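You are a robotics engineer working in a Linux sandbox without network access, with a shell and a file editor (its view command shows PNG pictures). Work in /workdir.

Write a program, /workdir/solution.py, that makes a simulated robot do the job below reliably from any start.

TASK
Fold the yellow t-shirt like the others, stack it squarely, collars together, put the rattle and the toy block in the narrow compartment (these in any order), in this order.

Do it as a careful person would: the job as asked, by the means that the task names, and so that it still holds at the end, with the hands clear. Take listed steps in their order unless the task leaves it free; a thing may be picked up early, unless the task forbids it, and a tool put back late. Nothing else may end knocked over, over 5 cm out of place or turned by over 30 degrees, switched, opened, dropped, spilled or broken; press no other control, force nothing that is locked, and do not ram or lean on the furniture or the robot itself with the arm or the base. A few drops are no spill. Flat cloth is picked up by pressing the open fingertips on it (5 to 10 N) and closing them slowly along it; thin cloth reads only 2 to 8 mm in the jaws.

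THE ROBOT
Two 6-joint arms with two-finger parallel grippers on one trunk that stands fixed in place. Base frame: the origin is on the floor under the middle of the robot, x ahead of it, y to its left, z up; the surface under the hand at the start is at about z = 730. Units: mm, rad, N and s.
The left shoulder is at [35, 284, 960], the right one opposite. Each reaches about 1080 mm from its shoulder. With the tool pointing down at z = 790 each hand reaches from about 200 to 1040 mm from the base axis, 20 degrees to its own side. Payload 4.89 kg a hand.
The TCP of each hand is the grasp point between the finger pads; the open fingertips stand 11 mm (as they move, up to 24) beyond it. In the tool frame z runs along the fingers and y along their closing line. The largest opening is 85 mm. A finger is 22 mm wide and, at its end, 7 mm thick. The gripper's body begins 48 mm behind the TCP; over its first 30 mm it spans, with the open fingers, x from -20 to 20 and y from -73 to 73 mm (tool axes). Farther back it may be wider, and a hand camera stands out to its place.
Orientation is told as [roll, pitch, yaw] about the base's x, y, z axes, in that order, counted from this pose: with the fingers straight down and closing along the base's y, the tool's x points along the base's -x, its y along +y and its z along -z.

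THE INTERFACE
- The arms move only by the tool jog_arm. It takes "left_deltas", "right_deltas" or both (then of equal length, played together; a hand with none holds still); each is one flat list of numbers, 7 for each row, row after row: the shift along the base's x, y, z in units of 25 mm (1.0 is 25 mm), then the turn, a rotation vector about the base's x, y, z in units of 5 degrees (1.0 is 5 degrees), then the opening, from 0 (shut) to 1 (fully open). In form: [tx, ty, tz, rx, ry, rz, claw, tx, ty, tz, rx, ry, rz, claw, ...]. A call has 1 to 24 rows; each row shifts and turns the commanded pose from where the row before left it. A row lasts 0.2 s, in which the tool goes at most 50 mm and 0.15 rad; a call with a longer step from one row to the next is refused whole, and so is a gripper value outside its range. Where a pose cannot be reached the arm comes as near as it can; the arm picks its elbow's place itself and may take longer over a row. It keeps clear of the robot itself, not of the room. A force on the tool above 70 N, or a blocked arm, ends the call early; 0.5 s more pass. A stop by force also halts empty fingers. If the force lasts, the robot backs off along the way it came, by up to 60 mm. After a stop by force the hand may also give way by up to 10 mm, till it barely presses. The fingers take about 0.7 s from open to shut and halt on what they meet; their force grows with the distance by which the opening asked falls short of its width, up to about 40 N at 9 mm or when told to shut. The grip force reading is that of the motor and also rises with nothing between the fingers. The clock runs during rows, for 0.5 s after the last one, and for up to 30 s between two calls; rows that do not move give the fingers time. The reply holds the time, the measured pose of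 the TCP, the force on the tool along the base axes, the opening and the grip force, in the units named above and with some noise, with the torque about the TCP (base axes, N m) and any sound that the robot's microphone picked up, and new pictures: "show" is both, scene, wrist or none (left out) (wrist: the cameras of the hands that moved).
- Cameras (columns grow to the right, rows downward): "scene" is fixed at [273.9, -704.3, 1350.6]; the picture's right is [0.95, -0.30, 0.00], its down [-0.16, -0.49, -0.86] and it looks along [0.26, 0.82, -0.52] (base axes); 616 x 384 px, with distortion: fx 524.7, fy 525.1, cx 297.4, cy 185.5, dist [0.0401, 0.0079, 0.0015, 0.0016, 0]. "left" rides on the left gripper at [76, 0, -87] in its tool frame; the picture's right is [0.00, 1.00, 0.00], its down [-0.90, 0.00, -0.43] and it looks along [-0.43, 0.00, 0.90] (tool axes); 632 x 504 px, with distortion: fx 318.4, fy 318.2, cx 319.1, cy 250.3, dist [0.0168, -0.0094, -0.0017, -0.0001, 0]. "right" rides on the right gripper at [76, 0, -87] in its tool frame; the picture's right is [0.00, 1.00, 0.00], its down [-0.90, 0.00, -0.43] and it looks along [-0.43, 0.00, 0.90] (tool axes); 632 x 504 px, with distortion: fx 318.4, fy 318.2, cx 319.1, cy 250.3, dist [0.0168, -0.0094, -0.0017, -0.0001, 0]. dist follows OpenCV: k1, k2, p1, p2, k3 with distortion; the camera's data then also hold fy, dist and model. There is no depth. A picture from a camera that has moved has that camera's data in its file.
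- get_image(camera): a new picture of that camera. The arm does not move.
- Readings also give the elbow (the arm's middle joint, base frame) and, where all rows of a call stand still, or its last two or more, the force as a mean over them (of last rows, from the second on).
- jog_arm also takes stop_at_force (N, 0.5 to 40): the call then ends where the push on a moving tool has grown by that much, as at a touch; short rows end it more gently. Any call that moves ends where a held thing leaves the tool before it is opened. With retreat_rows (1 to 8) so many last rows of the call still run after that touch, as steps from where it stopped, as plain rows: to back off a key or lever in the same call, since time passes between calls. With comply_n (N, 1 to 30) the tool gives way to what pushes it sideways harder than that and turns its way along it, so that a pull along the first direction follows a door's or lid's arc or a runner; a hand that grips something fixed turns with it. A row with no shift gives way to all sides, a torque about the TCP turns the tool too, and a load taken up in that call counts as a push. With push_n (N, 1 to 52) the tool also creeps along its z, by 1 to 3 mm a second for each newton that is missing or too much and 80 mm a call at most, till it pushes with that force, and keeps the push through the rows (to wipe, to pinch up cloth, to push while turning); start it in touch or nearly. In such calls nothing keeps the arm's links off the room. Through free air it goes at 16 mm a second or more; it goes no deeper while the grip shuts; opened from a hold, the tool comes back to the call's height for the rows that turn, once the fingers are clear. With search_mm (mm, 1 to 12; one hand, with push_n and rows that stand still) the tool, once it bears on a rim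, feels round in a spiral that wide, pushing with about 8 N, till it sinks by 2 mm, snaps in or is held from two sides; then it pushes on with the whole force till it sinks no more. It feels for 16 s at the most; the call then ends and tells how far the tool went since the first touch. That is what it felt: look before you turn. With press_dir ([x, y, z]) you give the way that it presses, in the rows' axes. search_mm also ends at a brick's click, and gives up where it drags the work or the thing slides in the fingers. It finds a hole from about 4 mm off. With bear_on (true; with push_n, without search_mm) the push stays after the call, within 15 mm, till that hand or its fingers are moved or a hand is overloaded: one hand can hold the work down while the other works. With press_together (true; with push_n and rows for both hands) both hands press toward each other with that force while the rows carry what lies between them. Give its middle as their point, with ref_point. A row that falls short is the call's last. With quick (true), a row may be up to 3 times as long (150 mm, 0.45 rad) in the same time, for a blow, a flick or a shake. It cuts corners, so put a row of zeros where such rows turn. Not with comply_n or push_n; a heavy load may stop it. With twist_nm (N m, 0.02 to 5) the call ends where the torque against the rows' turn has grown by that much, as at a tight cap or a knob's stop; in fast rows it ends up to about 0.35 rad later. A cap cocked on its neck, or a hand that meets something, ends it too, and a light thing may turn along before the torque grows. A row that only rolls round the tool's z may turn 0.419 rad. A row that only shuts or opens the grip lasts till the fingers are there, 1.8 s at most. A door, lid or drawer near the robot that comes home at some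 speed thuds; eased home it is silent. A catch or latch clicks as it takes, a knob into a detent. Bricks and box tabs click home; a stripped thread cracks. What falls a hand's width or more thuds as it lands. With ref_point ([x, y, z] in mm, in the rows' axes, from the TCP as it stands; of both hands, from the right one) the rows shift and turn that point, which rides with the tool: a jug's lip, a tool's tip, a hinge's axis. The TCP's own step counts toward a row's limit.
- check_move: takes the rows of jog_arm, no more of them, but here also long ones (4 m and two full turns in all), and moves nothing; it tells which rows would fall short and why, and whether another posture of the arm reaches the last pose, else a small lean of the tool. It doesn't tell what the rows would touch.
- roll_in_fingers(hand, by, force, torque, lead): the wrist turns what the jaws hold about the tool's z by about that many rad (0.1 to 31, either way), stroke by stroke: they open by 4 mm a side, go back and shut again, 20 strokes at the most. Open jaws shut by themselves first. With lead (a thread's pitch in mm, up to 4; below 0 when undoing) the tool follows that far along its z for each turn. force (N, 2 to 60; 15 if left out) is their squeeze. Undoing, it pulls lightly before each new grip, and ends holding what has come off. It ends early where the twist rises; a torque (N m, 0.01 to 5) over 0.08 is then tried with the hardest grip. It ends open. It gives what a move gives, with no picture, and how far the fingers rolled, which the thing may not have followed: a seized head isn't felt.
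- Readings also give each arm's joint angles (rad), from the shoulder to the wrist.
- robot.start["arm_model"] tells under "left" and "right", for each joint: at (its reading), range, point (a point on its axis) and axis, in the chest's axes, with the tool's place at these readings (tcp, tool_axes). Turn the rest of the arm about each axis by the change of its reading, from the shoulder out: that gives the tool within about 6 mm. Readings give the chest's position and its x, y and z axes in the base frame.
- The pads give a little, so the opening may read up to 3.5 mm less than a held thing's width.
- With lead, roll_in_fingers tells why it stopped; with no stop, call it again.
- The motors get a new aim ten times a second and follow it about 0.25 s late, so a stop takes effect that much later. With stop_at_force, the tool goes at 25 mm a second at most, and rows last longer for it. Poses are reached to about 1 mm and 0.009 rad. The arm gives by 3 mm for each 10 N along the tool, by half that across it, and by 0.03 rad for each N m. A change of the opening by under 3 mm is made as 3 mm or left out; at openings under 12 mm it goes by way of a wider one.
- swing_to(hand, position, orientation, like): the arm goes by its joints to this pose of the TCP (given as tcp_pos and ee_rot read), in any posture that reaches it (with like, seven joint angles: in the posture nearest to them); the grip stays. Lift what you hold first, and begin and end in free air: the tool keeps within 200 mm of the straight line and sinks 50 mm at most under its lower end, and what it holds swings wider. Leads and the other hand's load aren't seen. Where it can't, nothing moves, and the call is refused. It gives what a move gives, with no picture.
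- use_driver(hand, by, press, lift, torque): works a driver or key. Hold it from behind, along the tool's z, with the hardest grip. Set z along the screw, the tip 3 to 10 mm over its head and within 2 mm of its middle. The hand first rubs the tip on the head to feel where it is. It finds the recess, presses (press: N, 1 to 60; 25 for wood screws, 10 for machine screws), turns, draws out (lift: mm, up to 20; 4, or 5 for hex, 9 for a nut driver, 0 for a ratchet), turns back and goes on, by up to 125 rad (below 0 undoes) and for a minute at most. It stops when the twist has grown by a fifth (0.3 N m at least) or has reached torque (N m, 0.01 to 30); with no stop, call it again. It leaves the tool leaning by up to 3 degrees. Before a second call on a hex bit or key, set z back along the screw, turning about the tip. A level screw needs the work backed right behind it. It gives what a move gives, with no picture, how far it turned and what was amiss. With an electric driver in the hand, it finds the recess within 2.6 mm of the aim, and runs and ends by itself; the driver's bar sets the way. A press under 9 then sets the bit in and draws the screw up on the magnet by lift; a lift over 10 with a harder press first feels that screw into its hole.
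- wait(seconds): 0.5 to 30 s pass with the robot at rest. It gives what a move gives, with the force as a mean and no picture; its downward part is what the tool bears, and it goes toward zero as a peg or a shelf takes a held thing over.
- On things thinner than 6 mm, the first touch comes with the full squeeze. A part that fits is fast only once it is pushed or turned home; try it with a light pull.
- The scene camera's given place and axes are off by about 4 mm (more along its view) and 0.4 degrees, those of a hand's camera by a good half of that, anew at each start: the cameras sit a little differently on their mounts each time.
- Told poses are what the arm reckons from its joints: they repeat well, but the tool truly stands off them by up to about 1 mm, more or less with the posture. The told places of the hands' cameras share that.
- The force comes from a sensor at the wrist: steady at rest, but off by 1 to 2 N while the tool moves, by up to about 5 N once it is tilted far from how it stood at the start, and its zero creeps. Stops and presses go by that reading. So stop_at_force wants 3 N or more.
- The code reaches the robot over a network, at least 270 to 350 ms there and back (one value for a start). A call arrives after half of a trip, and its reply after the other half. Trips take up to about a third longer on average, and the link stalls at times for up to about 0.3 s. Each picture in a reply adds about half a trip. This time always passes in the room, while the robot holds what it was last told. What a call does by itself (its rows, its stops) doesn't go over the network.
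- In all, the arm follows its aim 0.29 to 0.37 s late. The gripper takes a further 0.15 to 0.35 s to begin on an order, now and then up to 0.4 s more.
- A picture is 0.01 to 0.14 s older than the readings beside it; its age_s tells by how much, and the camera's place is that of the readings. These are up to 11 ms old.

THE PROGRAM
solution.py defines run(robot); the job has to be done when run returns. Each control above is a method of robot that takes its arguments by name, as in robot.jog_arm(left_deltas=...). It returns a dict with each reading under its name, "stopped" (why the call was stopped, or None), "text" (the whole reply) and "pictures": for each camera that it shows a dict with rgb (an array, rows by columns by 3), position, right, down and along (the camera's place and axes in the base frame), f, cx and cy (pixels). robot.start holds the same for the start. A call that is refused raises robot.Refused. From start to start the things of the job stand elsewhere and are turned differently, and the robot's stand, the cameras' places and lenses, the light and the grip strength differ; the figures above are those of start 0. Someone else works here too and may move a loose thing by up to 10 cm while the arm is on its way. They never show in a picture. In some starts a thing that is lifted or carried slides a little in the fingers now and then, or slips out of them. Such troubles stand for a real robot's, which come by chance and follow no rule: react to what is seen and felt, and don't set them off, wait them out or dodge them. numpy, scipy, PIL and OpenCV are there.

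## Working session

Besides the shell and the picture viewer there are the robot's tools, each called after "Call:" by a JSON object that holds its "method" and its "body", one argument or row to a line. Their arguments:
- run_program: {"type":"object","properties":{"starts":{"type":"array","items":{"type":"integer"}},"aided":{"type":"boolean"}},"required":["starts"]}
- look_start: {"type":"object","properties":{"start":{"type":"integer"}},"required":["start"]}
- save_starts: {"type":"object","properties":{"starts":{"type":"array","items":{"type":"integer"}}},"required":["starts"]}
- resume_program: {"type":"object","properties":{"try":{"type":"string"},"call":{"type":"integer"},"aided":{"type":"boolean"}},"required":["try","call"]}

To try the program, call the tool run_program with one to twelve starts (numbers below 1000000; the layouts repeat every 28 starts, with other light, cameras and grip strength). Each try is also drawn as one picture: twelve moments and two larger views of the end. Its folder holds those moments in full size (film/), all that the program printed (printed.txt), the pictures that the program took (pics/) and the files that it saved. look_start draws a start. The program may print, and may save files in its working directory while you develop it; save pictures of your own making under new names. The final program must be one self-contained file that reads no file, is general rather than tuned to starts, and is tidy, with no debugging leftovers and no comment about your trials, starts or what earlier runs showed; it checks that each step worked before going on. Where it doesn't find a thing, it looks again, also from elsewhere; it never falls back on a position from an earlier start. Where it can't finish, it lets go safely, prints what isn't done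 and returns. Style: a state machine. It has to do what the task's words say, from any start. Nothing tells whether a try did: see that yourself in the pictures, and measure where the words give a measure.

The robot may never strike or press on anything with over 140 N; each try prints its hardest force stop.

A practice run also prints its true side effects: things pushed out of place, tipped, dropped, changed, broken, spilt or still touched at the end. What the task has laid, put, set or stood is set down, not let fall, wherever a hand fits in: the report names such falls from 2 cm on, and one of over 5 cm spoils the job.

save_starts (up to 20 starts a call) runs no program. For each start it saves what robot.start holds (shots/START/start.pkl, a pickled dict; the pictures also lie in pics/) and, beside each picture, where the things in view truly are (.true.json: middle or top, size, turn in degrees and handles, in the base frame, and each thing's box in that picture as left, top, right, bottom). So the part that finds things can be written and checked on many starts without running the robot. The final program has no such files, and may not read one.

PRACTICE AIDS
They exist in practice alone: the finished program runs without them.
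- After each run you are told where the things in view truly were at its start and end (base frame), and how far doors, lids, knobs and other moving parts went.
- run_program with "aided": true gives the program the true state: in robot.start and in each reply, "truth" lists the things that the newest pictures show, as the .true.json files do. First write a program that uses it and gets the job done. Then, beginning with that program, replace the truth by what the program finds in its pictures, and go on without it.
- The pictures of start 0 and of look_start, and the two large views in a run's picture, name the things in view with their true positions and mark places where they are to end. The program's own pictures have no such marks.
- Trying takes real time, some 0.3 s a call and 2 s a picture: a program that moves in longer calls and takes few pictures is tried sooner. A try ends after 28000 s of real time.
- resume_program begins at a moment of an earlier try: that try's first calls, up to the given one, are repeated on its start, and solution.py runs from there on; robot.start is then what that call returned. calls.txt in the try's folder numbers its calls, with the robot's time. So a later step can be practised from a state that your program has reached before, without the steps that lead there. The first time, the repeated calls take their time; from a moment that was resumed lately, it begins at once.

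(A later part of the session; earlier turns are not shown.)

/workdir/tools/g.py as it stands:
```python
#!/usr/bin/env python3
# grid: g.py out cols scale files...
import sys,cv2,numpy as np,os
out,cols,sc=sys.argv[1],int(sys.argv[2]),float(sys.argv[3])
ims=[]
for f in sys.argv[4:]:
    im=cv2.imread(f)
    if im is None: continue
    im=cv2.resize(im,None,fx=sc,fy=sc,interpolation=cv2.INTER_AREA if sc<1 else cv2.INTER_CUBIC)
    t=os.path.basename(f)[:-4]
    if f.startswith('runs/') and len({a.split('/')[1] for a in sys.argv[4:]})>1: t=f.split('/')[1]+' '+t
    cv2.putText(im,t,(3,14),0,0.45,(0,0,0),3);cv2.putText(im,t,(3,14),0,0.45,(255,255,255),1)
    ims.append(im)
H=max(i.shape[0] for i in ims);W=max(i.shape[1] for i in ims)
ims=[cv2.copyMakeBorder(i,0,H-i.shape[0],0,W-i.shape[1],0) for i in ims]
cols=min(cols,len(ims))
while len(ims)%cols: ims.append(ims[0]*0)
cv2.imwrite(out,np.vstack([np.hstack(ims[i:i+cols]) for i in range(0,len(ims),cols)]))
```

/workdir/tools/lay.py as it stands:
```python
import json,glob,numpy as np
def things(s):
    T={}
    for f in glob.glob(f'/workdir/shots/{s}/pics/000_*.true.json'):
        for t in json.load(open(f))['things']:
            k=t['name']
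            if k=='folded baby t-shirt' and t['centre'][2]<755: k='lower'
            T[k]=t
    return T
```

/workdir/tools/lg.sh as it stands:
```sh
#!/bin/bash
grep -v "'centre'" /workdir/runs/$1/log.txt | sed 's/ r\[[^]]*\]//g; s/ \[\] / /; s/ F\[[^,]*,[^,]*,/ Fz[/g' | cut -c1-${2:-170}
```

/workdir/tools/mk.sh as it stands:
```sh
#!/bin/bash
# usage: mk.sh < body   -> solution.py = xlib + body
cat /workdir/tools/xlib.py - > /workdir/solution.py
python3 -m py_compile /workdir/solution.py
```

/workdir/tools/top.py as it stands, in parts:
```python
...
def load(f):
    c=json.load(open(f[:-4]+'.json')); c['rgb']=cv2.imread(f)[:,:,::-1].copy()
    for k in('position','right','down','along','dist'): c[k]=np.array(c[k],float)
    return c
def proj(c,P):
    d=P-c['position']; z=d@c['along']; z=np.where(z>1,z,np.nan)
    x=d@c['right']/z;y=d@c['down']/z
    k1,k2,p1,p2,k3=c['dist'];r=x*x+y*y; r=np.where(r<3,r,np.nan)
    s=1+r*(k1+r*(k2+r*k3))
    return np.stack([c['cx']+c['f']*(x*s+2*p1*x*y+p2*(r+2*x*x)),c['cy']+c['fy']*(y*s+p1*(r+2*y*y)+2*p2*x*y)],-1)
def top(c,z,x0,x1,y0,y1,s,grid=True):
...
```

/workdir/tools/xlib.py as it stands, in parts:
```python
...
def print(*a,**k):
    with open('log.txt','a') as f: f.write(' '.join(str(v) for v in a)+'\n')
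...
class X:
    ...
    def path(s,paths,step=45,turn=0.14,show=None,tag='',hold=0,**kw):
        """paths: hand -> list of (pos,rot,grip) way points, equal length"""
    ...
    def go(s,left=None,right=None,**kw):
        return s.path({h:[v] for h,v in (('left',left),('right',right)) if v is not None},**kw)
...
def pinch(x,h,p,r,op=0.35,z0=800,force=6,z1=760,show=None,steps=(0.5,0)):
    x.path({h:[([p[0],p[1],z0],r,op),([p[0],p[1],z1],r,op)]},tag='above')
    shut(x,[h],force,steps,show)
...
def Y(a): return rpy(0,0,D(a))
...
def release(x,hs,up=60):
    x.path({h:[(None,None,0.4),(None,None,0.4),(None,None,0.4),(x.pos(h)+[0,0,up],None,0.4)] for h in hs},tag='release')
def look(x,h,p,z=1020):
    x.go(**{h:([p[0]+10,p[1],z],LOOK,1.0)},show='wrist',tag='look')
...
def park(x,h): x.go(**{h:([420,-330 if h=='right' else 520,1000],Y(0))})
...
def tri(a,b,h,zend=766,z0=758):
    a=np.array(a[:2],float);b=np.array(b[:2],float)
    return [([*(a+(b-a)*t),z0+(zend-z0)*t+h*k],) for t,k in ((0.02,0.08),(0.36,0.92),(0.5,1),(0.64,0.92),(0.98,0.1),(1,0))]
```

```bash
cd /workdir; R=018_start2; tail -1 runs/$R/calls.txt; tools/lg.sh $R 250 | grep -e close -e hand; grep centre runs/$R/log.txt | sed -n '1p;$p'; python3 tools/top.py tmp/a.png 790 570 830 -490 -220 2.0 $(ls runs/$R/pics/*_right.png | tail -1); python3 tools/g.py tmp/b.png 3 0.8 tmp/a.png $(ls runs/$R/pics/*_scene.png | tail -5 )
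```

```text
56 197.8 s get_image
close t=172.6 l p[477.0, 158.6, 761.9] Fz[ 7.7] w6.5 g16.4 r p[475.8, 43.1, 762.3] Fz[ 7.1] w6.0 g20.8  [146s]
     {'centre': [356.0, 98.0, 895.0], 'corners': [[364.0, 23.0, 918.0], [375.0, 166.0, 894.0], [319.0, 172.0, 843.0], [304.0, 36.0, 846.0]], 'top_z': 980.0, 'own_corners': [[344.0, 143.0, 828.0], [338.0, 53.0, 828.0], [369.0, 72.0, 876.0], [350.0, 137.0, 847.0]], 'lies_open': 0.09, 'neck': [373.0, 100.0, 792.0]}
     {'centre': [680.0, -353.0, 789.0], 'corners': [[760.0, -443.0, 776.0], [793.0, -310.0, 780.0], [616.0, -273.0, 784.0], [597.0, -412.0, 791.0]], 'top_z': 812.0, 'own_corners': [[732.0, -320.0, 780.0], [709.0, -410.0, 780.0], [702.0, -379.0, 795.0], [720.0, -321.0, 784.0]], 'lies_open': 0.31, 'neck': [782.0, -369.0, 777.0]}
```

View /workdir/tmp/b.png

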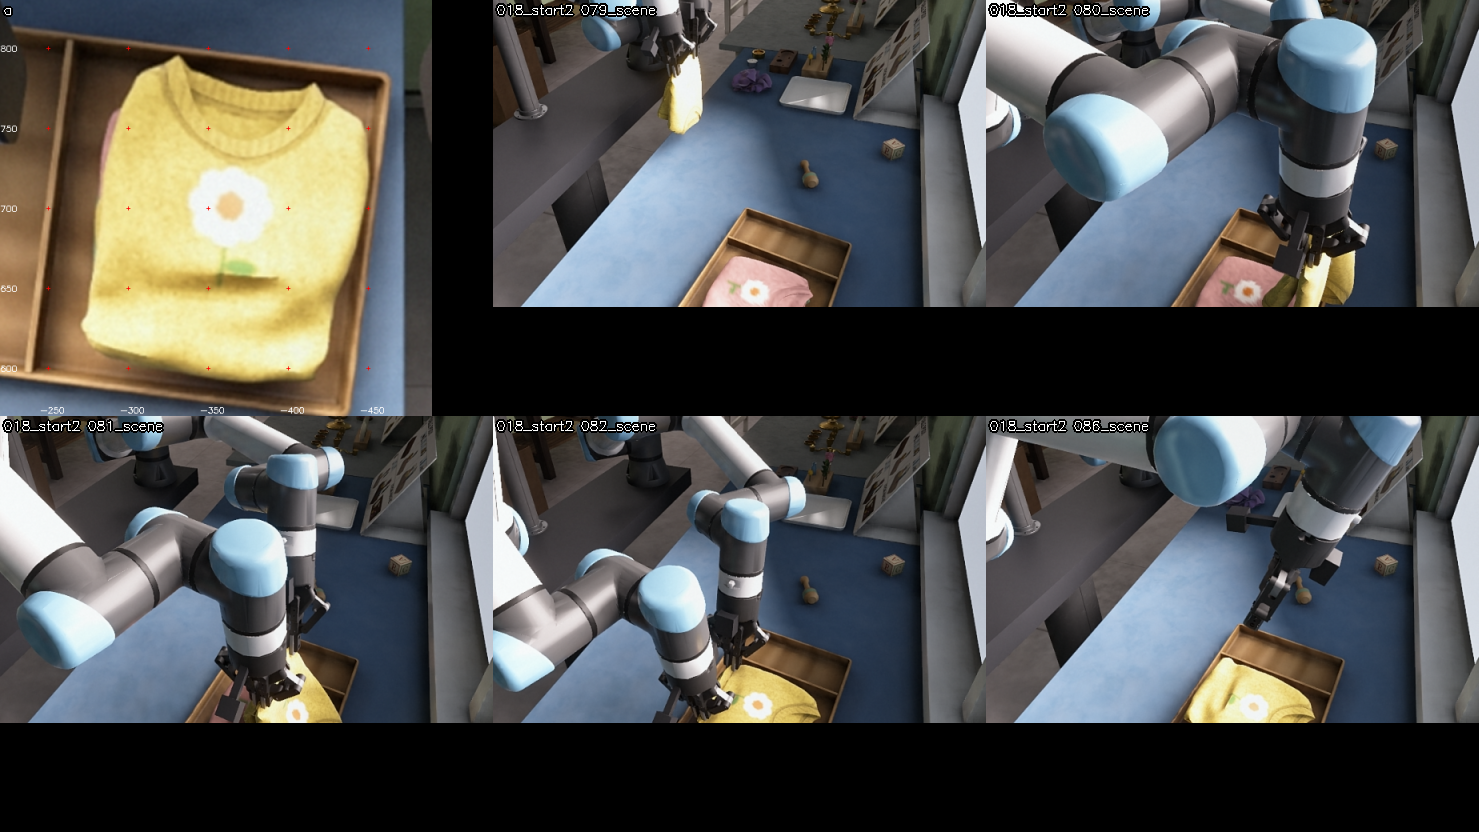

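```bash
cd /workdir; tools/mk.sh <<'E'
def run(robot):
    x=X(robot)
    yc=99
    def one(h,a,b,hh,z):
        pinch(x,h,a,Y(0),z0=810)
        x.path({h:tri(a,b,hh,zend=z)},step=30)
        release(x,[h],up=50)
    x.go(left=([400,450,1000],Y(0)))
    x.go(right=([385,-92,900],Y(0)))
    one('right',[385,-92],[385,120],90,768)
    look(x,'right',[480,yc],1060)
    x.go(right=([620,-19,850],Y(0)))
    one('right',[620,-19],[620,46],35,766)
    look(x,'right',[480,yc],1060)
    park(x,'right')
    x.go(left=([622,200,850],Y(0)))
    one('left',[622,200],[622,135],35,766)
    look(x,'left',[480,yc],1060)
    x.go(left=([375,250,850],Y(0)))
    one('left',[375,250],[375,128],55,772)
    look(x,'left',[480,yc],1060)
E
```

```text
(no output)
```

Call:
{"method": "resume_program", "body": {
  "try": "runs/011_start2",
  "call": 22,
  "aided": true
}}

```text
start 2: the program ran to its end; ended at 159 s after 26 calls; force stops 0; side effects: none; picture: runs/019_start2/film.png
truly, at the start (base frame, mm): baby t-shirt middle [414.0, -217.0, 753.0], its own corners (two of the hem, then the upper outer ends) [[456.0, -157.0, 765.0], [474.0, -307.0, 732.0], [320.0, -242.0, 731.0], [437.0, -139.0, 757.0]], the middle of its top edge [452.0, -146.0, 732.0], 25% lying open; rattle middle [708.0, 54.0, 748.0], turned 21.0 degrees; narrow compartment top [714.0, -190.0, 735.0], turned -97.0 degrees; toy block middle [902.0, 224.0, 750.0], turned 135.0 degrees; folded baby t-shirt middle [696.0, -350.0, 765.0], turned -96.0 degrees; folded baby t-shirt middle [693.0, -352.0, 745.0], turned -99.0 degrees; gift tray middle [700.0, -299.0, 743.0], turned -97.0 degrees; square plate middle [650.0, 490.0, 738.0], turned -90.0 degrees; napkin middle [413.0, 498.0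, 748.0], its own corners [[438.0, 519.0, 731.0], [476.0, 453.0, 769.0], [411.0, 461.0, 781.0], [396.0, 587.0, 731.0]], 15% lying open; boxwood sprig middle [643.0, 641.0, 798.0], turned -90.0 degrees
truly, at the end (base frame, mm): baby t-shirt middle [466.0, 104.0, 738.0], its own corners (two of the hem, then the upper outer ends) [[640.0, 159.0, 755.0], [613.0, 59.0, 739.0], [386.0, 119.0, 738.0], [390.0, 157.0, 753.0]], the middle of its top edge [309.0, 110.0, 732.0], 57% lying open; rattle middle [708.0, 54.0, 748.0], turned 21.0 degrees; narrow compartment top [714.0, -190.0, 735.0], turned -97.0 degrees; toy block middle [902.0, 224.0, 750.0], turned 135.0 degrees; folded baby t-shirt middle [696.0, -350.0, 765.0], turned -96.0 degrees; folded baby t-shirt middle [693.0, -352.0, 745.0], turned -99.0 degrees; gift tray middle [700.0, -299.0, 743.0], turned -97.0 degrees
```

```bash
cd /workdir; R=019_start2; tail -1 runs/$R/calls.txt; tools/lg.sh $R 250 | grep -e close -e hand; python3 tools/top.py tmp/a.png 738 270 680 -60 290 1.2 $(ls runs/$R/pics/*t.png | tail -4)
```

```text
48 158.8 s jog_arm
close t=96.7 l p[401.1, 449.2, 999.9] Fz[ 0.2] w84.8 g0.1 r p[385.0, -91.8, 756.4] Fz[ 5.2] w2.1 g33.6  [17s]
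close t=114.7 l p[401.1, 449.2, 999.9] Fz[ 0.1] w84.8 g0.0 r p[620.9, -18.0, 756.4] Fz[ 5.6] w1.6 g34.0  [65s]
close t=134.6 l p[622.9, 199.2, 755.4] Fz[ 6.9] w2.9 g33.7 r p[419.9, -329.9, 999.6] Fz[ -0.4] w85.3 g0.1  [103s]
close t=151.0 l p[375.8, 249.6, 756.4] Fz[ 5.9] w2.9 g34.0 r p[419.6, -329.7, 999.5] Fz[ 0.1] w85.3 g0.0  [142s]
```

View /workdir/tmp/a.png

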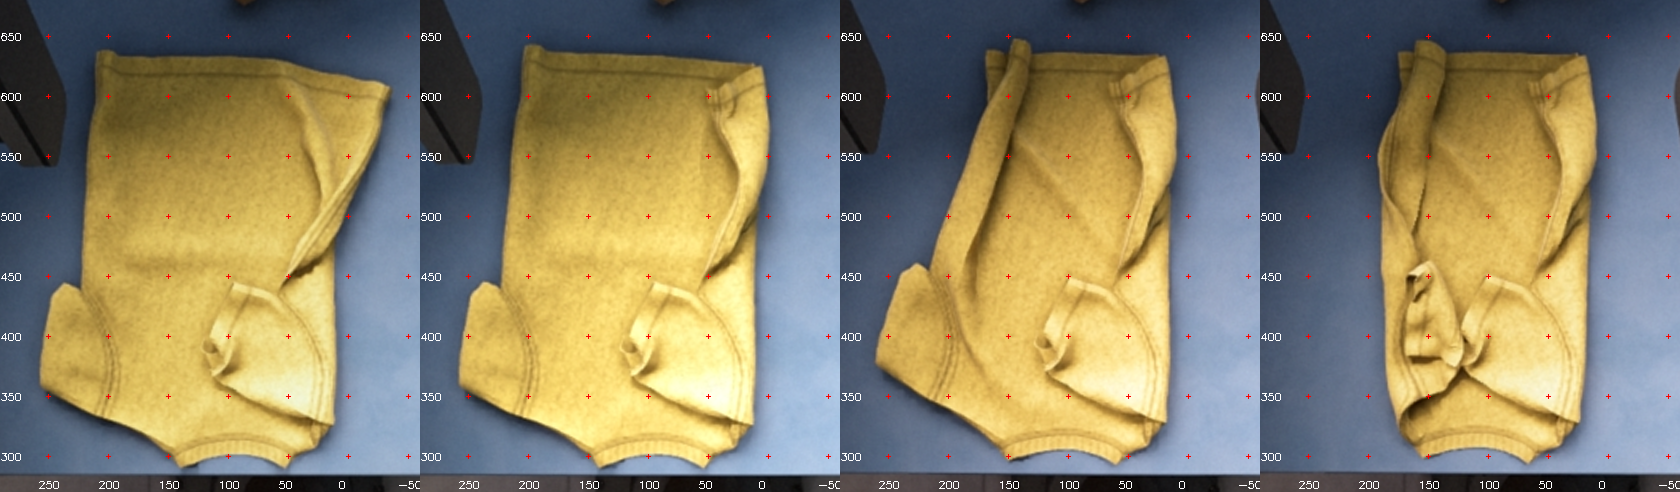

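```bash
cd /workdir; python3 - <<'E'
import sys;sys.path.insert(0,'tools')
from top import *
import pickle
rows=[]
for s in (7,27,19,16):
    st=pickle.load(open(f'shots/{s}/start.pkl','rb'))
    print(s,st['left_tcp_pos'],st['right_tcp_pos'])
    ims=[]
    for c in ('left','right','scene'):
        ims.append(top(load(f'shots/{s}/pics/000_{c}.png'),735,100,1200,-600,1100,0.33,grid=False))
    im=np.hstack(ims)
    rows.append(im)
cv2.imwrite('tmp/a.png',np.vstack(rows))
for s in range(28):
    st=pickle.load(open(f'shots/{s}/start.pkl','rb'))
    print(s,[int(v) for v in st['left_tcp_pos']],[int(v) for v in st['right_tcp_pos']],end='; ')
E
```

```text
7 [462.4, 423.9, 1010.1] [560.4, 5.3, 1088.7]
27 [408.0, 502.2, 1084.0] [559.4, 28.1, 1024.2]
19 [683.6, 257.1, 1001.5] [671.3, -416.9, 1043.5]
16 [522.7, 347.7, 1018.3] [706.6, -209.2, 983.9]
0 [627, 179, 1050] [684, -287, 1059]; 1 [386, 615, 1035] [550, -223, 993]; 2 [623, 256, 1054] [540, -316, 1072]; 3 [579, 238, 994] [622, -379, 1005]; 4 [579, 289, 989] [678, -221, 983]; 5 [684, 163, 985] [575, -374, 1073]; 6 [618, 172, 1030] [508, -234, 1055]; 7 [462, 423, 1010] [560, 5, 1088]; 8 [663, 141, 993] [637, -346, 1039]; 9 [649, 97, 996] [558, -460, 991]; 10 [583, 138, 1060] [548, -350, 1039]; 11 [635, 280, 1001] [554, -276, 1060]; 12 [703, 236, 1000] [561, -214, 1059]; 13 [541, 149, 1074] [510, -363, 1037]; 14 [566, 234, 1010] [587, -301, 999]; 15 [531, 181, 1018] [523, -201, 1090]; 16 [522, 347, 1018] [706, -209, 983]; 17 [528, 336, 1046] [552, -93, 1056]; 18 [530, 180, 1031] [572, -295, 1019]; 19 [683, 257, 1001] [671, -416, 1043]; 20 [538, 157, 1007] [650, -403, 1083]; 21 [617, 140, 1086] [683, -384, 1016]; 22 [538, 155, 1061] [670, -319, 1076]; 23 [643, 294, 1019] [649, -162, 1029]; 24 [539, 154, 1015] [605, -321, 1046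]; 25 [673, 380, 992] [534, -170, 1060]; 26 [629, 399, 1092] [649, -215, 1066]; 27 [408, 502, 1084] [559, 28, 1024]; 
```

View /workdir/tmp/a.png

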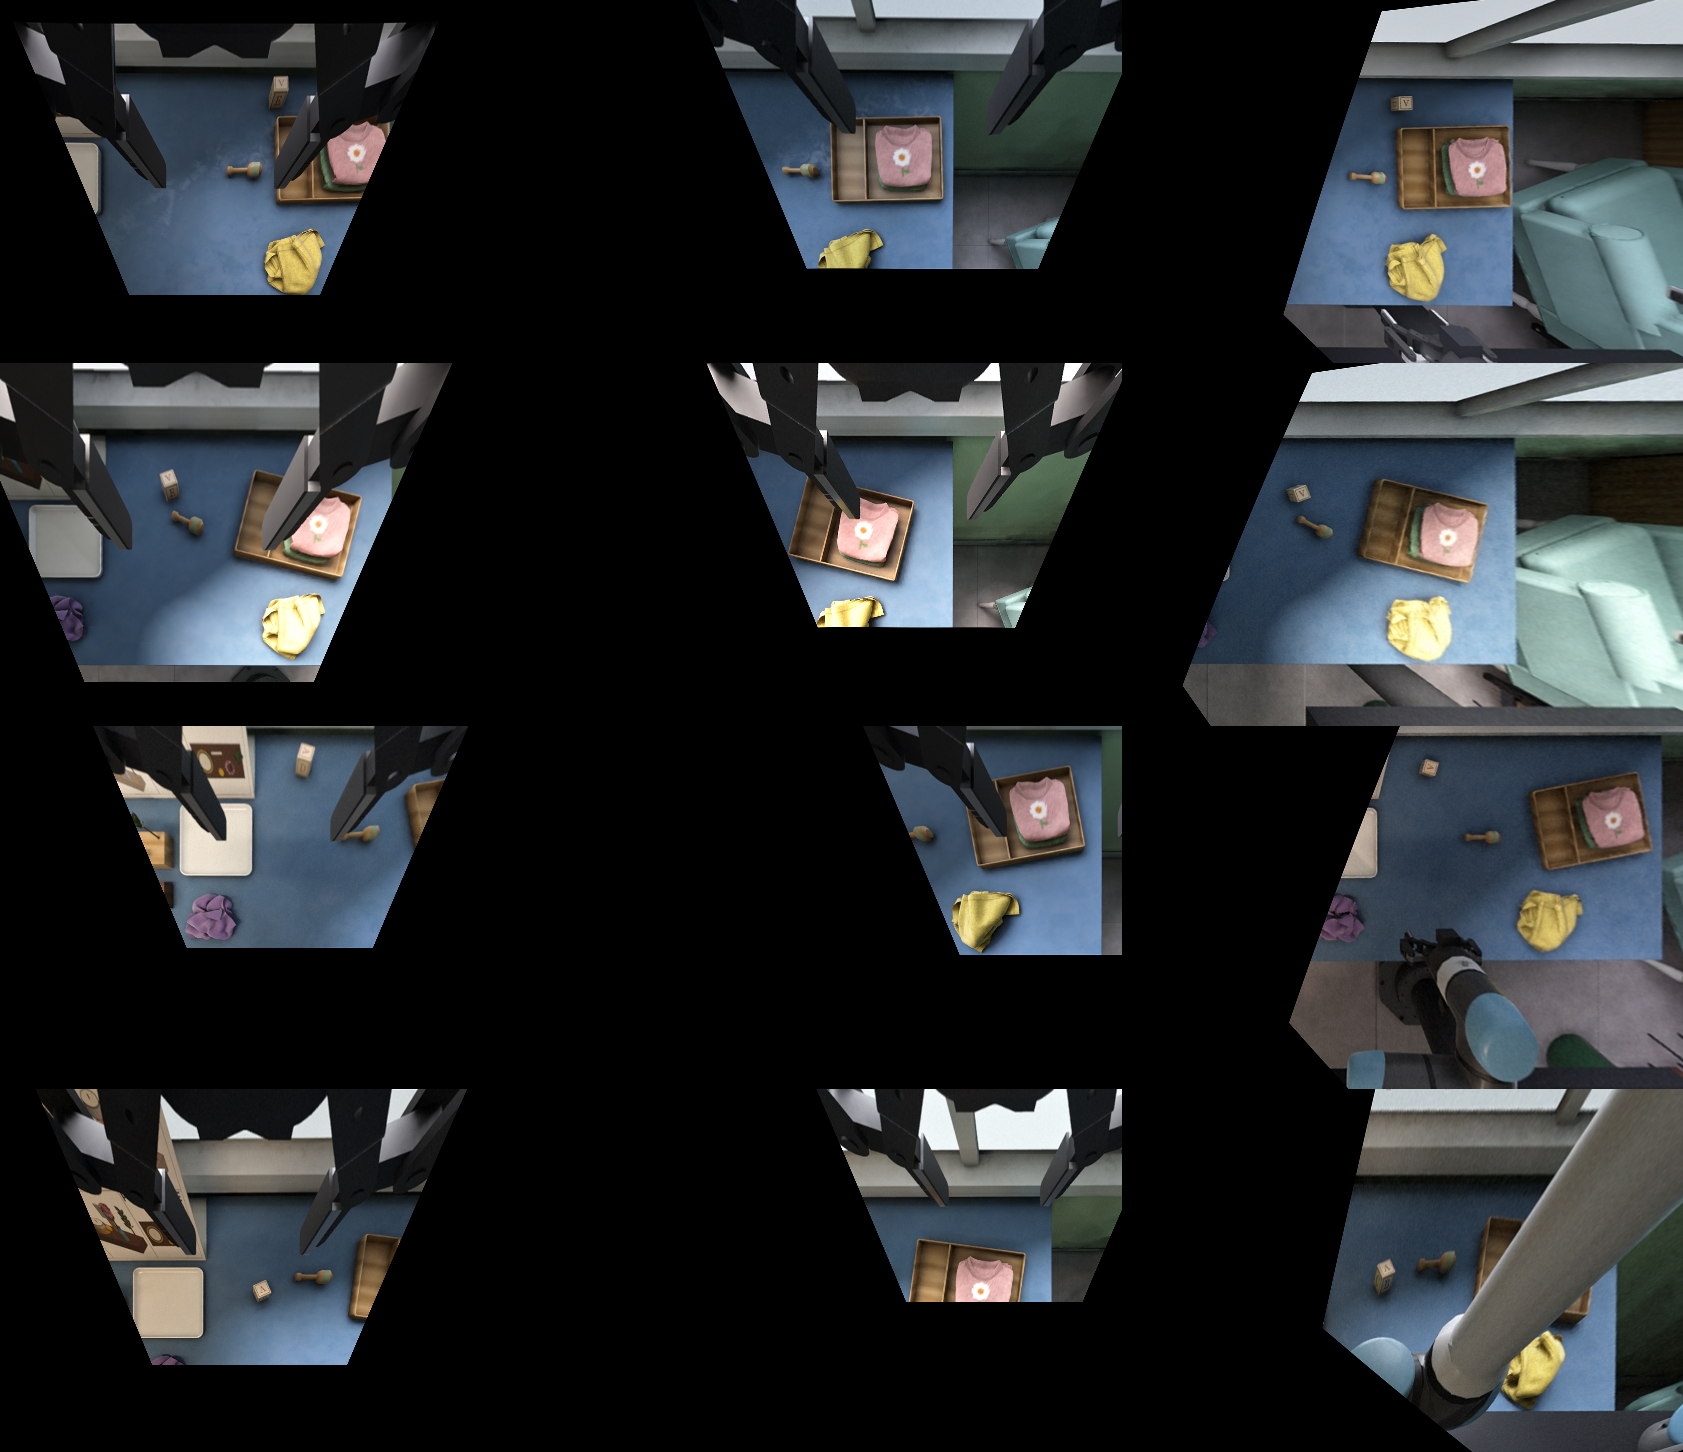

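```bash
cd /workdir; sed -n '/^def run/,$p' runs/008_start2/solution.py; ls runs/008_start2/pics/*.png | xargs -n1 basename | tr '\n' ' '; tools/lg.sh 008_start2 130 | head -14; python3 - <<'E'
import pickle,numpy as np
st=pickle.load(open('shots/0/start.pkl','rb'))
print([k for k in st])
m=st['arm_model']['left']
print(m if not isinstance(m,dict) else {k:(v if k!='joints' else '') for k,v in m.items()})
for j in m.get('joints',[]): print(j)
E
```

```text
def run(robot):
    x=X(robot)
    F=288; yc=60
    b=np.array(shirt(x)['own_corners'][1][:2])
    x.go(left=([380,620,1050],Y(0)))
    pinch(x,'right',b+[0,5],Y(-48),z0=830)
    assert x.last['right_gripper_width']>0.5
    x.path({'right':[([440,-150,1200],),([430,yc+150,1200],)]},hold=2)
    x.path({'right':[([430,yc+150,1150],),([430,yc+60,1050],),([430,yc-90,900],),([430,yc-220,780],),([430,yc-250,770],)]},step=35)
    look(x,'left',[430,yc+50])
    s2=own(x,3)
    pinch(x,'left',s2,Y(-90),z0=830)
    assert x.last['left_gripper_width']>0.5
    x.path({'left':[([s2[0],s2[1]-30,850],),([F+40,yc+190,1060],)],'right':[([430,yc-240,850],),([F+40,yc-190,1060],Y(0))]},hold=4,show='both')
    x.path({'left':[([F+40,yc+190,1010],),([F+250,yc+190,790],),([F+290,yc+190,762],)],'right':[([F+40,yc-190,1010],),([F+250,yc-190,790],),([F+290,yc-190,762],)]},step=35)
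    release(x,['right'])
    look(x,'right',[430,yc-30])
    s1=own(x,2)
    pinch(x,'right',s1,Y(45),z0=830)
    l=x.pos('left')
    x.path({'left':[(l+[0,-20,100],),([F+300,yc+165,1090],)],'right':[([s1[0],s1[1],850],),([F+300,yc-165,1090],Y(90))]},hold=4,show='both')
    x.path({'left':[([F+300,yc+165,1040],),([F+60,yc+165,790],),([F+30,yc+165,762],)],'right':[([F+300,yc-165,1040],),([F+60,yc-165,790],),([F+30,yc-165,762],)]},step=35)
    release(x,['left','right'])
    x.go(left=([380,620,1050],Y(0)))
    look(x,'right',[450,yc])
000_left.png 000_right.png 000_scene.png 010_left.png 015_left.png 015_right.png 015_scene.png 019_right.png 024_left.png 024_right.png 024_scene.png 029_right.png  t=2.9 l p[379.9, 620.0, 1050.1] Fz[ 0.6] w85.3 g0.1 r p[540.9, -316.7, 1072.5] Fz[ -0.2] w85.3 g0.2  [2s]
above t=5.5 l p[380.0, 620.1, 1050.1] Fz[ 0.4] w85.3 g0.1 r p[474.1, -302.3, 760.5] Fz[ 0.0] w29.9 g0.1  [5s]
close t=13.4 l p[379.9, 620.1, 1050.1] Fz[ 0.3] w85.3 g0.0 r p[474.6, -302.1, 756.6] Fz[ 5.3] w2.3 g33.6  [38s]
 t=18.8 l p[379.9, 620.2, 1050.1] Fz[ 0.1] w85.3 g0.1 r p[429.6, 209.4, 1197.4] Fz[ -0.4] w2.3 g33.4  [57s]
 t=23.9 l p[380.0, 619.9, 1050.2] Fz[ 0.1] w85.3 g0.0 r p[430.4, -189.7, 770.7] Fz[ -0.1] w2.3 g33.7  [77s]
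look t=27.3 l p[439.3, 109.5, 1020.8] Fz[ 0.2] w85.3 g0.1 r p[430.4, -189.8, 770.6] Fz[ -0.1] w2.3 g34.3  [92s]
above t=31.3 l p[484.5, 183.1, 759.8] Fz[ 0.1] w29.9 g0.0 r p[430.5, -189.7, 770.6] Fz[ 0.2] w2.3 g33.2  [108s]
close t=39.0 l p[484.8, 183.2, 756.1] Fz[ 5.9] w3.9 g5.6 r p[430.3, -189.7, 770.7] Fz[ 0.0] w2.3 g33.8  [148s]
 t=42.9 l p[327.4, 249.5, 1058.2] Fz[ 0.1] w3.9 g6.4 r p[328.0, -130.5, 1059.6] Fz[ -0.8] w2.3 g33.9  [167s]
 t=47.0 l p[577.5, 250.4, 762.6] Fz[ 0.8] w3.9 g6.5 r p[577.8, -130.6, 762.0] Fz[ 0.4] w2.3 g33.2  [187s]
release t=49.6 l p[577.4, 250.4, 762.7] Fz[ 0.4] w3.9 g5.8 r p[577.5, -130.4, 822.2] Fz[ -0.8] w34.3 g0.0  [202s]
look t=52.1 l p[577.3, 250.5, 762.7] Fz[ 0.8] w3.9 g6.5 r p[440.6, 29.8, 1020.1] Fz[ -0.5] w85.3 g0.2  [214s]
above t=55.1 l p[577.4, 250.5, 762.7] Fz[ 0.5] w3.9 g5.5 r p[339.7, -32.1, 760.4] Fz[ 0.5] w29.9 g0.0  [226s]
close t=62.9 l p[577.4, 250.4, 762.7] Fz[ 0.9] w3.9 g6.0 r p[340.7, -32.5, 756.8] Fz[ 5.5] w4.4 g4.2  [261s]
['stopped', 'text', 'clock', 'left_tcp_pos', 'left_ee_rot', 'left_contact_force', 'left_ft_torque', 'left_gripper_width', 'left_gripper_force', 'left_joint angles', 'left_elbow', 'right_tcp_pos', 'right_ee_rot', 'right_contact_force', 'right_ft_torque', 'right_gripper_width', 'right_gripper_force', 'right_joint angles', 'right_elbow', 'chest position', 'chest axes', 'pictures', 'arm_model']
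{'at': [0.18047, 0.27629, 0.0, 1.49016, 1.76907, 1.56957, 0.18099], 'range': [[-2.96706, 2.96706], [-1.65806, 1.95477], [0.0, 0.0], [0.03491, 2.86234], [-1.15192, 4.76475], [-2.96706, 2.96706], [-3.05433, 3.05433]], 'point': [[60.0, 420.0, 0.0], [35.2, 284.2, 0.0], [35.2, 284.2, 0.0], [172.8, 392.3, 408.9], [551.1, 323.3, 332.6], [528.3, 198.4, 332.6], [626.9, 180.3, 232.9]], 'axis': [[0.0, 0.0, -1.0], [0.1794, 0.9838, 0.0], [0.0, 0.0, 0.0], [0.1794, 0.9838, 0.0], [-0.1794, -0.9838, 0.0], [0.9838, -0.1794, 0.0026], [-0.0023, 0.0016, 1.0]], 'slides': [False, False, False, False, False, False, False], 'tcp': [627.2, 180.0, 90.8], 'tool_axes': [[-1.0, -0.0006, -0.0023], [-0.0006, 1.0, -0.0016], [0.0023, -0.0016, -1.0]]}
```

```bash
cd /workdir; python3 tools/top.py tmp/a.png 735 230 680 -260 330 1.3 runs/008_start2/pics/{010_left,019_right}.png; python3 tools/top.py tmp/c.png 735 270 540 -370 -80 2 runs/008_start2/pics/000_right.png;  python3 tools/g.py tmp/b.png 2 1 tmp/a.png; python3 tools/g.py tmp/c.png 3 0.8 runs/008_start2/pics/{010_left,015_scene,019_right}.png; python3 tools/g.py tmp/b.png 1 1 tmp/a.png tmp/c.png
```

```text
(no output)
```

View /workdir/tmp/b.png

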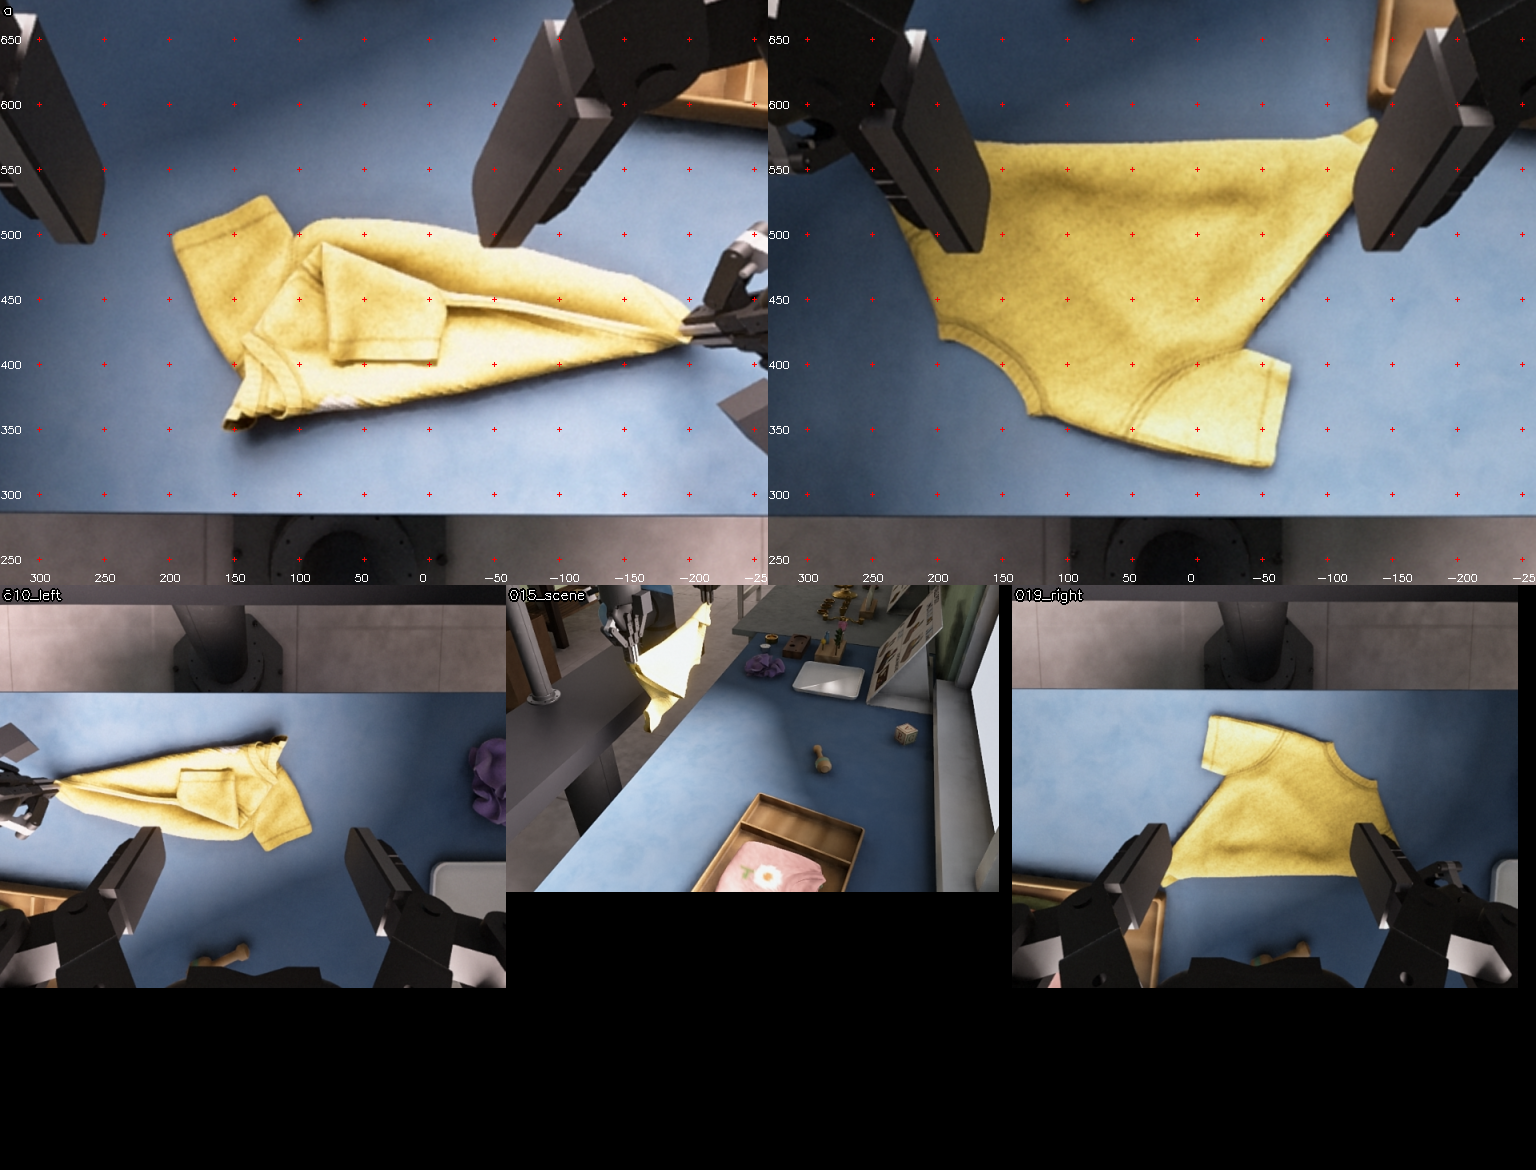

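```bash
cd /workdir; cat > tmp/col.py <<'E'
import sys;sys.path.insert(0,'tools')
from top import *
from lay import *
import glob
np.set_printoptions(precision=2,suppress=True,linewidth=200)
S={k:[] for k in('table','yellow','pink','tray','block','rattle','plate','napkin')}
dark=[]
for s in list(range(32))+[56,57]:
    T=things(s)
    for cam in('left','right'):
        c=load(f'shots/{s}/pics/000_{cam}.png'); im=cv2.GaussianBlur(c['rgb'],(0,0),1).astype(float)
        dark.append(c['rgb'].max(2)<70)
        def at(P):
            u=proj(c,np.array(P,float)); 
            if not(5<u[0]<625 and 5<u[1]<290): return None
            return im[int(u[1]),int(u[0])]
        def add(k,P):
            v=at(P)
            if v is not None:S[k].append(v)
        if 'baby t-shirt' in T:
            p=T['baby t-shirt']['centre']
            for dx in(-30,0,30):
                for dy in (-30,0,30): add('yellow',[p[0]+dx,p[1]+dy,765])
            for dy in(170,250,330):
                for dx in(-60,0,80): add('table',[p[0]+dx,p[1]+dy,730])
        if 'folded baby t-shirt' in T:
            p=T['folded baby t-shirt']['centre']
            for dx in(-45,30):
                for dy in (-50,50): add('pink',[p[0]+dx,p[1]+dy,775])
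        if 'narrow compartment' in T:
            p=T['narrow compartment']['top']
            for dx in(-60,0,60): add('tray',[p[0]+dx,p[1],735])
        if 'toy block' in T: p=T['toy block']['centre']; add('block',[p[0],p[1],760])
        if 'rattle' in T: p=T['rattle']['centre']; add('rattle',[p[0],p[1],746])
        if 'square plate' in T: p=T['square plate']['centre']; add('plate',[p[0]-50,p[1]-50,735])
        if 'napkin' in T: p=T['napkin']['centre']; add('napkin',p)
for k,v in S.items():
    v=np.array(v);m=v.max(1)
    f=np.stack([m,(v[:,0]-v[:,1])/m,(v[:,1]-v[:,2])/m],1)
    print(k,len(v),'max',np.percentile(f[:,0],[0,5,50,95,100]),'r-g',np.percentile(f[:,1],[0,5,50,95,100]),'g-b',np.percentile(f[:,2],[0,5,50,95,100]))
d=np.mean(dark,0)
cv2.imwrite('tmp/a.png',(d*255).astype(np.uint8))
E
python3 tmp/col.py
```

```text
table 266 max [ 73.    82.25 158.   208.75 245.  ] r-g [-0.23 -0.2  -0.16 -0.13 -0.09] g-b [-0.27 -0.25 -0.2  -0.14 -0.09]
yellow 215 max [ 99.  156.1 227.  255.  255. ] r-g [-0.01  0.    0.1   0.16  0.19] g-b [0.04 0.14 0.4  0.46 0.5 ]
pink 71 max [111.  142.5 203.  249.5 255. ] r-g [0.08 0.15 0.23 0.29 0.3 ] g-b [-0.06 -0.05  0.    0.04  0.06]
tray 107 max [ 72.   87.3 130.  206.3 231. ] r-g [0.11 0.16 0.21 0.26 0.29] g-b [0.11 0.16 0.24 0.29 0.29]
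block 16 max [ 99.   137.25 179.5  241.   250.  ] r-g [0.04 0.06 0.15 0.29 0.43] g-b [0.07 0.08 0.11 0.15 0.16]
rattle 18 max [ 66.    68.55 114.5  153.85 170.  ] r-g [-0.21  0.08  0.21  0.28  0.28] g-b [0.11 0.13 0.24 0.29 0.31]
plate 20 max [121.  126.7 194.5 245.5 255. ] r-g [0.   0.   0.04 0.09 0.1 ] g-b [-0.02  0.01  0.04  0.09  0.12]
napkin 8 max [ 29.   42.3  82.  103.6 112. ] r-g [0.17 0.18 0.24 0.28 0.28] g-b [-0.52 -0.47 -0.33 -0.31 -0.3 ]
```

View /workdir/tmp/a.png

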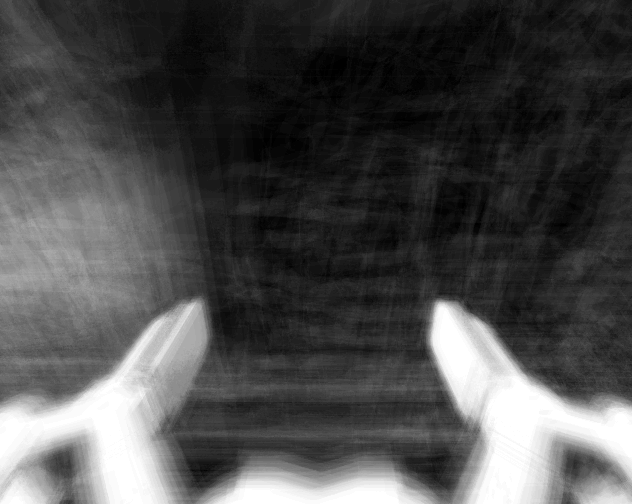

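```bash
cd /workdir; python3 - <<'E'
import sys;sys.path.insert(0,'tools')
from top import *
from lay import *
import pickle
st=pickle.load(open('shots/0/start.pkl','rb'))
m=st['arm_model']['right'];print(m['at'],m['axis'],m['range'][-1])
P=np.array([pickle.load(open(f'shots/{s}/start.pkl','rb'))['pictures']['scene']['position'] for s in range(28)]);print(P.min(0),P.max(0))
print([ (int(p[0]),int(p[1]),int(p[2])) for p in P[:10]])
C=np.array([[c[k] for k in('f','cx','cy')] for s in range(28) for c in [pickle.load(open(f'shots/{s}/start.pkl','rb'))['pictures'][h] for h in('left','right')]]);print(C.min(0),C.max(0))
print({k:(type(v).__name__,getattr(v,'shape',None)) for k,v in st['pictures']['left'].items()})
ims=[]
for s,c in((2,'right'),(19,'right'),(27,'left')):
    p=things(s)['baby t-shirt']['centre'];print(things(s)['baby t-shirt']['own_corners'][1])
    ims.append(top(load(f'shots/{s}/pics/000_{c}.png'),733,p[0]-130,p[0]+130,p[1]-130,p[1]+130,2)[:520,:520])
p=(708,54)
a=top(load('runs/011_start2/pics/035_left.png'),746,p[0]-65,p[0]+65,p[1]-65,p[1]+65,4)[:520,:520]
cv2.imwrite('tmp/a.png',cv2.resize(np.hstack(ims+[a]),None,fx=.8,fy=.8,interpolation=cv2.INTER_AREA))
E
```

```text
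[-0.00227, 0.32812, 0.0, 1.39958, 1.72788, 1.57062, -0.00157] [[0.0, 0.0, 1.0], [0.0022, 1.0, 0.0], [0.0, 0.0, 0.0], [0.0022, 1.0, 0.0], [-0.0022, -1.0, 0.0], [-1.0, 0.0022, -0.0002], [0.0002, 0.0001, -1.0]] [-3.05433, 3.05433]
[-206.1 -947.4 1323.8] [1140.1  996.2 1842.7]
[(273, -704, 1350), (975, -593, 1479), (809, -792, 1408), (739, 565, 1499), (169, -550, 1339), (784, -727, 1414), (896, 518, 1570), (824, 776, 1489), (182, -422, 1580), (686, -947, 1842)]
[318.4 319.1 250.3] [318.4 319.1 250.3]
{'position': ('ndarray', (3,)), 'right': ('ndarray', (3,)), 'down': ('ndarray', (3,)), 'along': ('ndarray', (3,)), 'f': ('float', None), 'cx': ('float', None), 'cy': ('float', None), 'fy': ('float', None), 'dist': ('ndarray', (5,)), 'model': ('str', None), 'age_s': ('float', None), 'rgb': ('ndarray', (504, 632, 3))}
[474.0, -307.0, 732.0]
[638.0, -284.0, 732.0]
[451.0, 126.0, 732.0]
```

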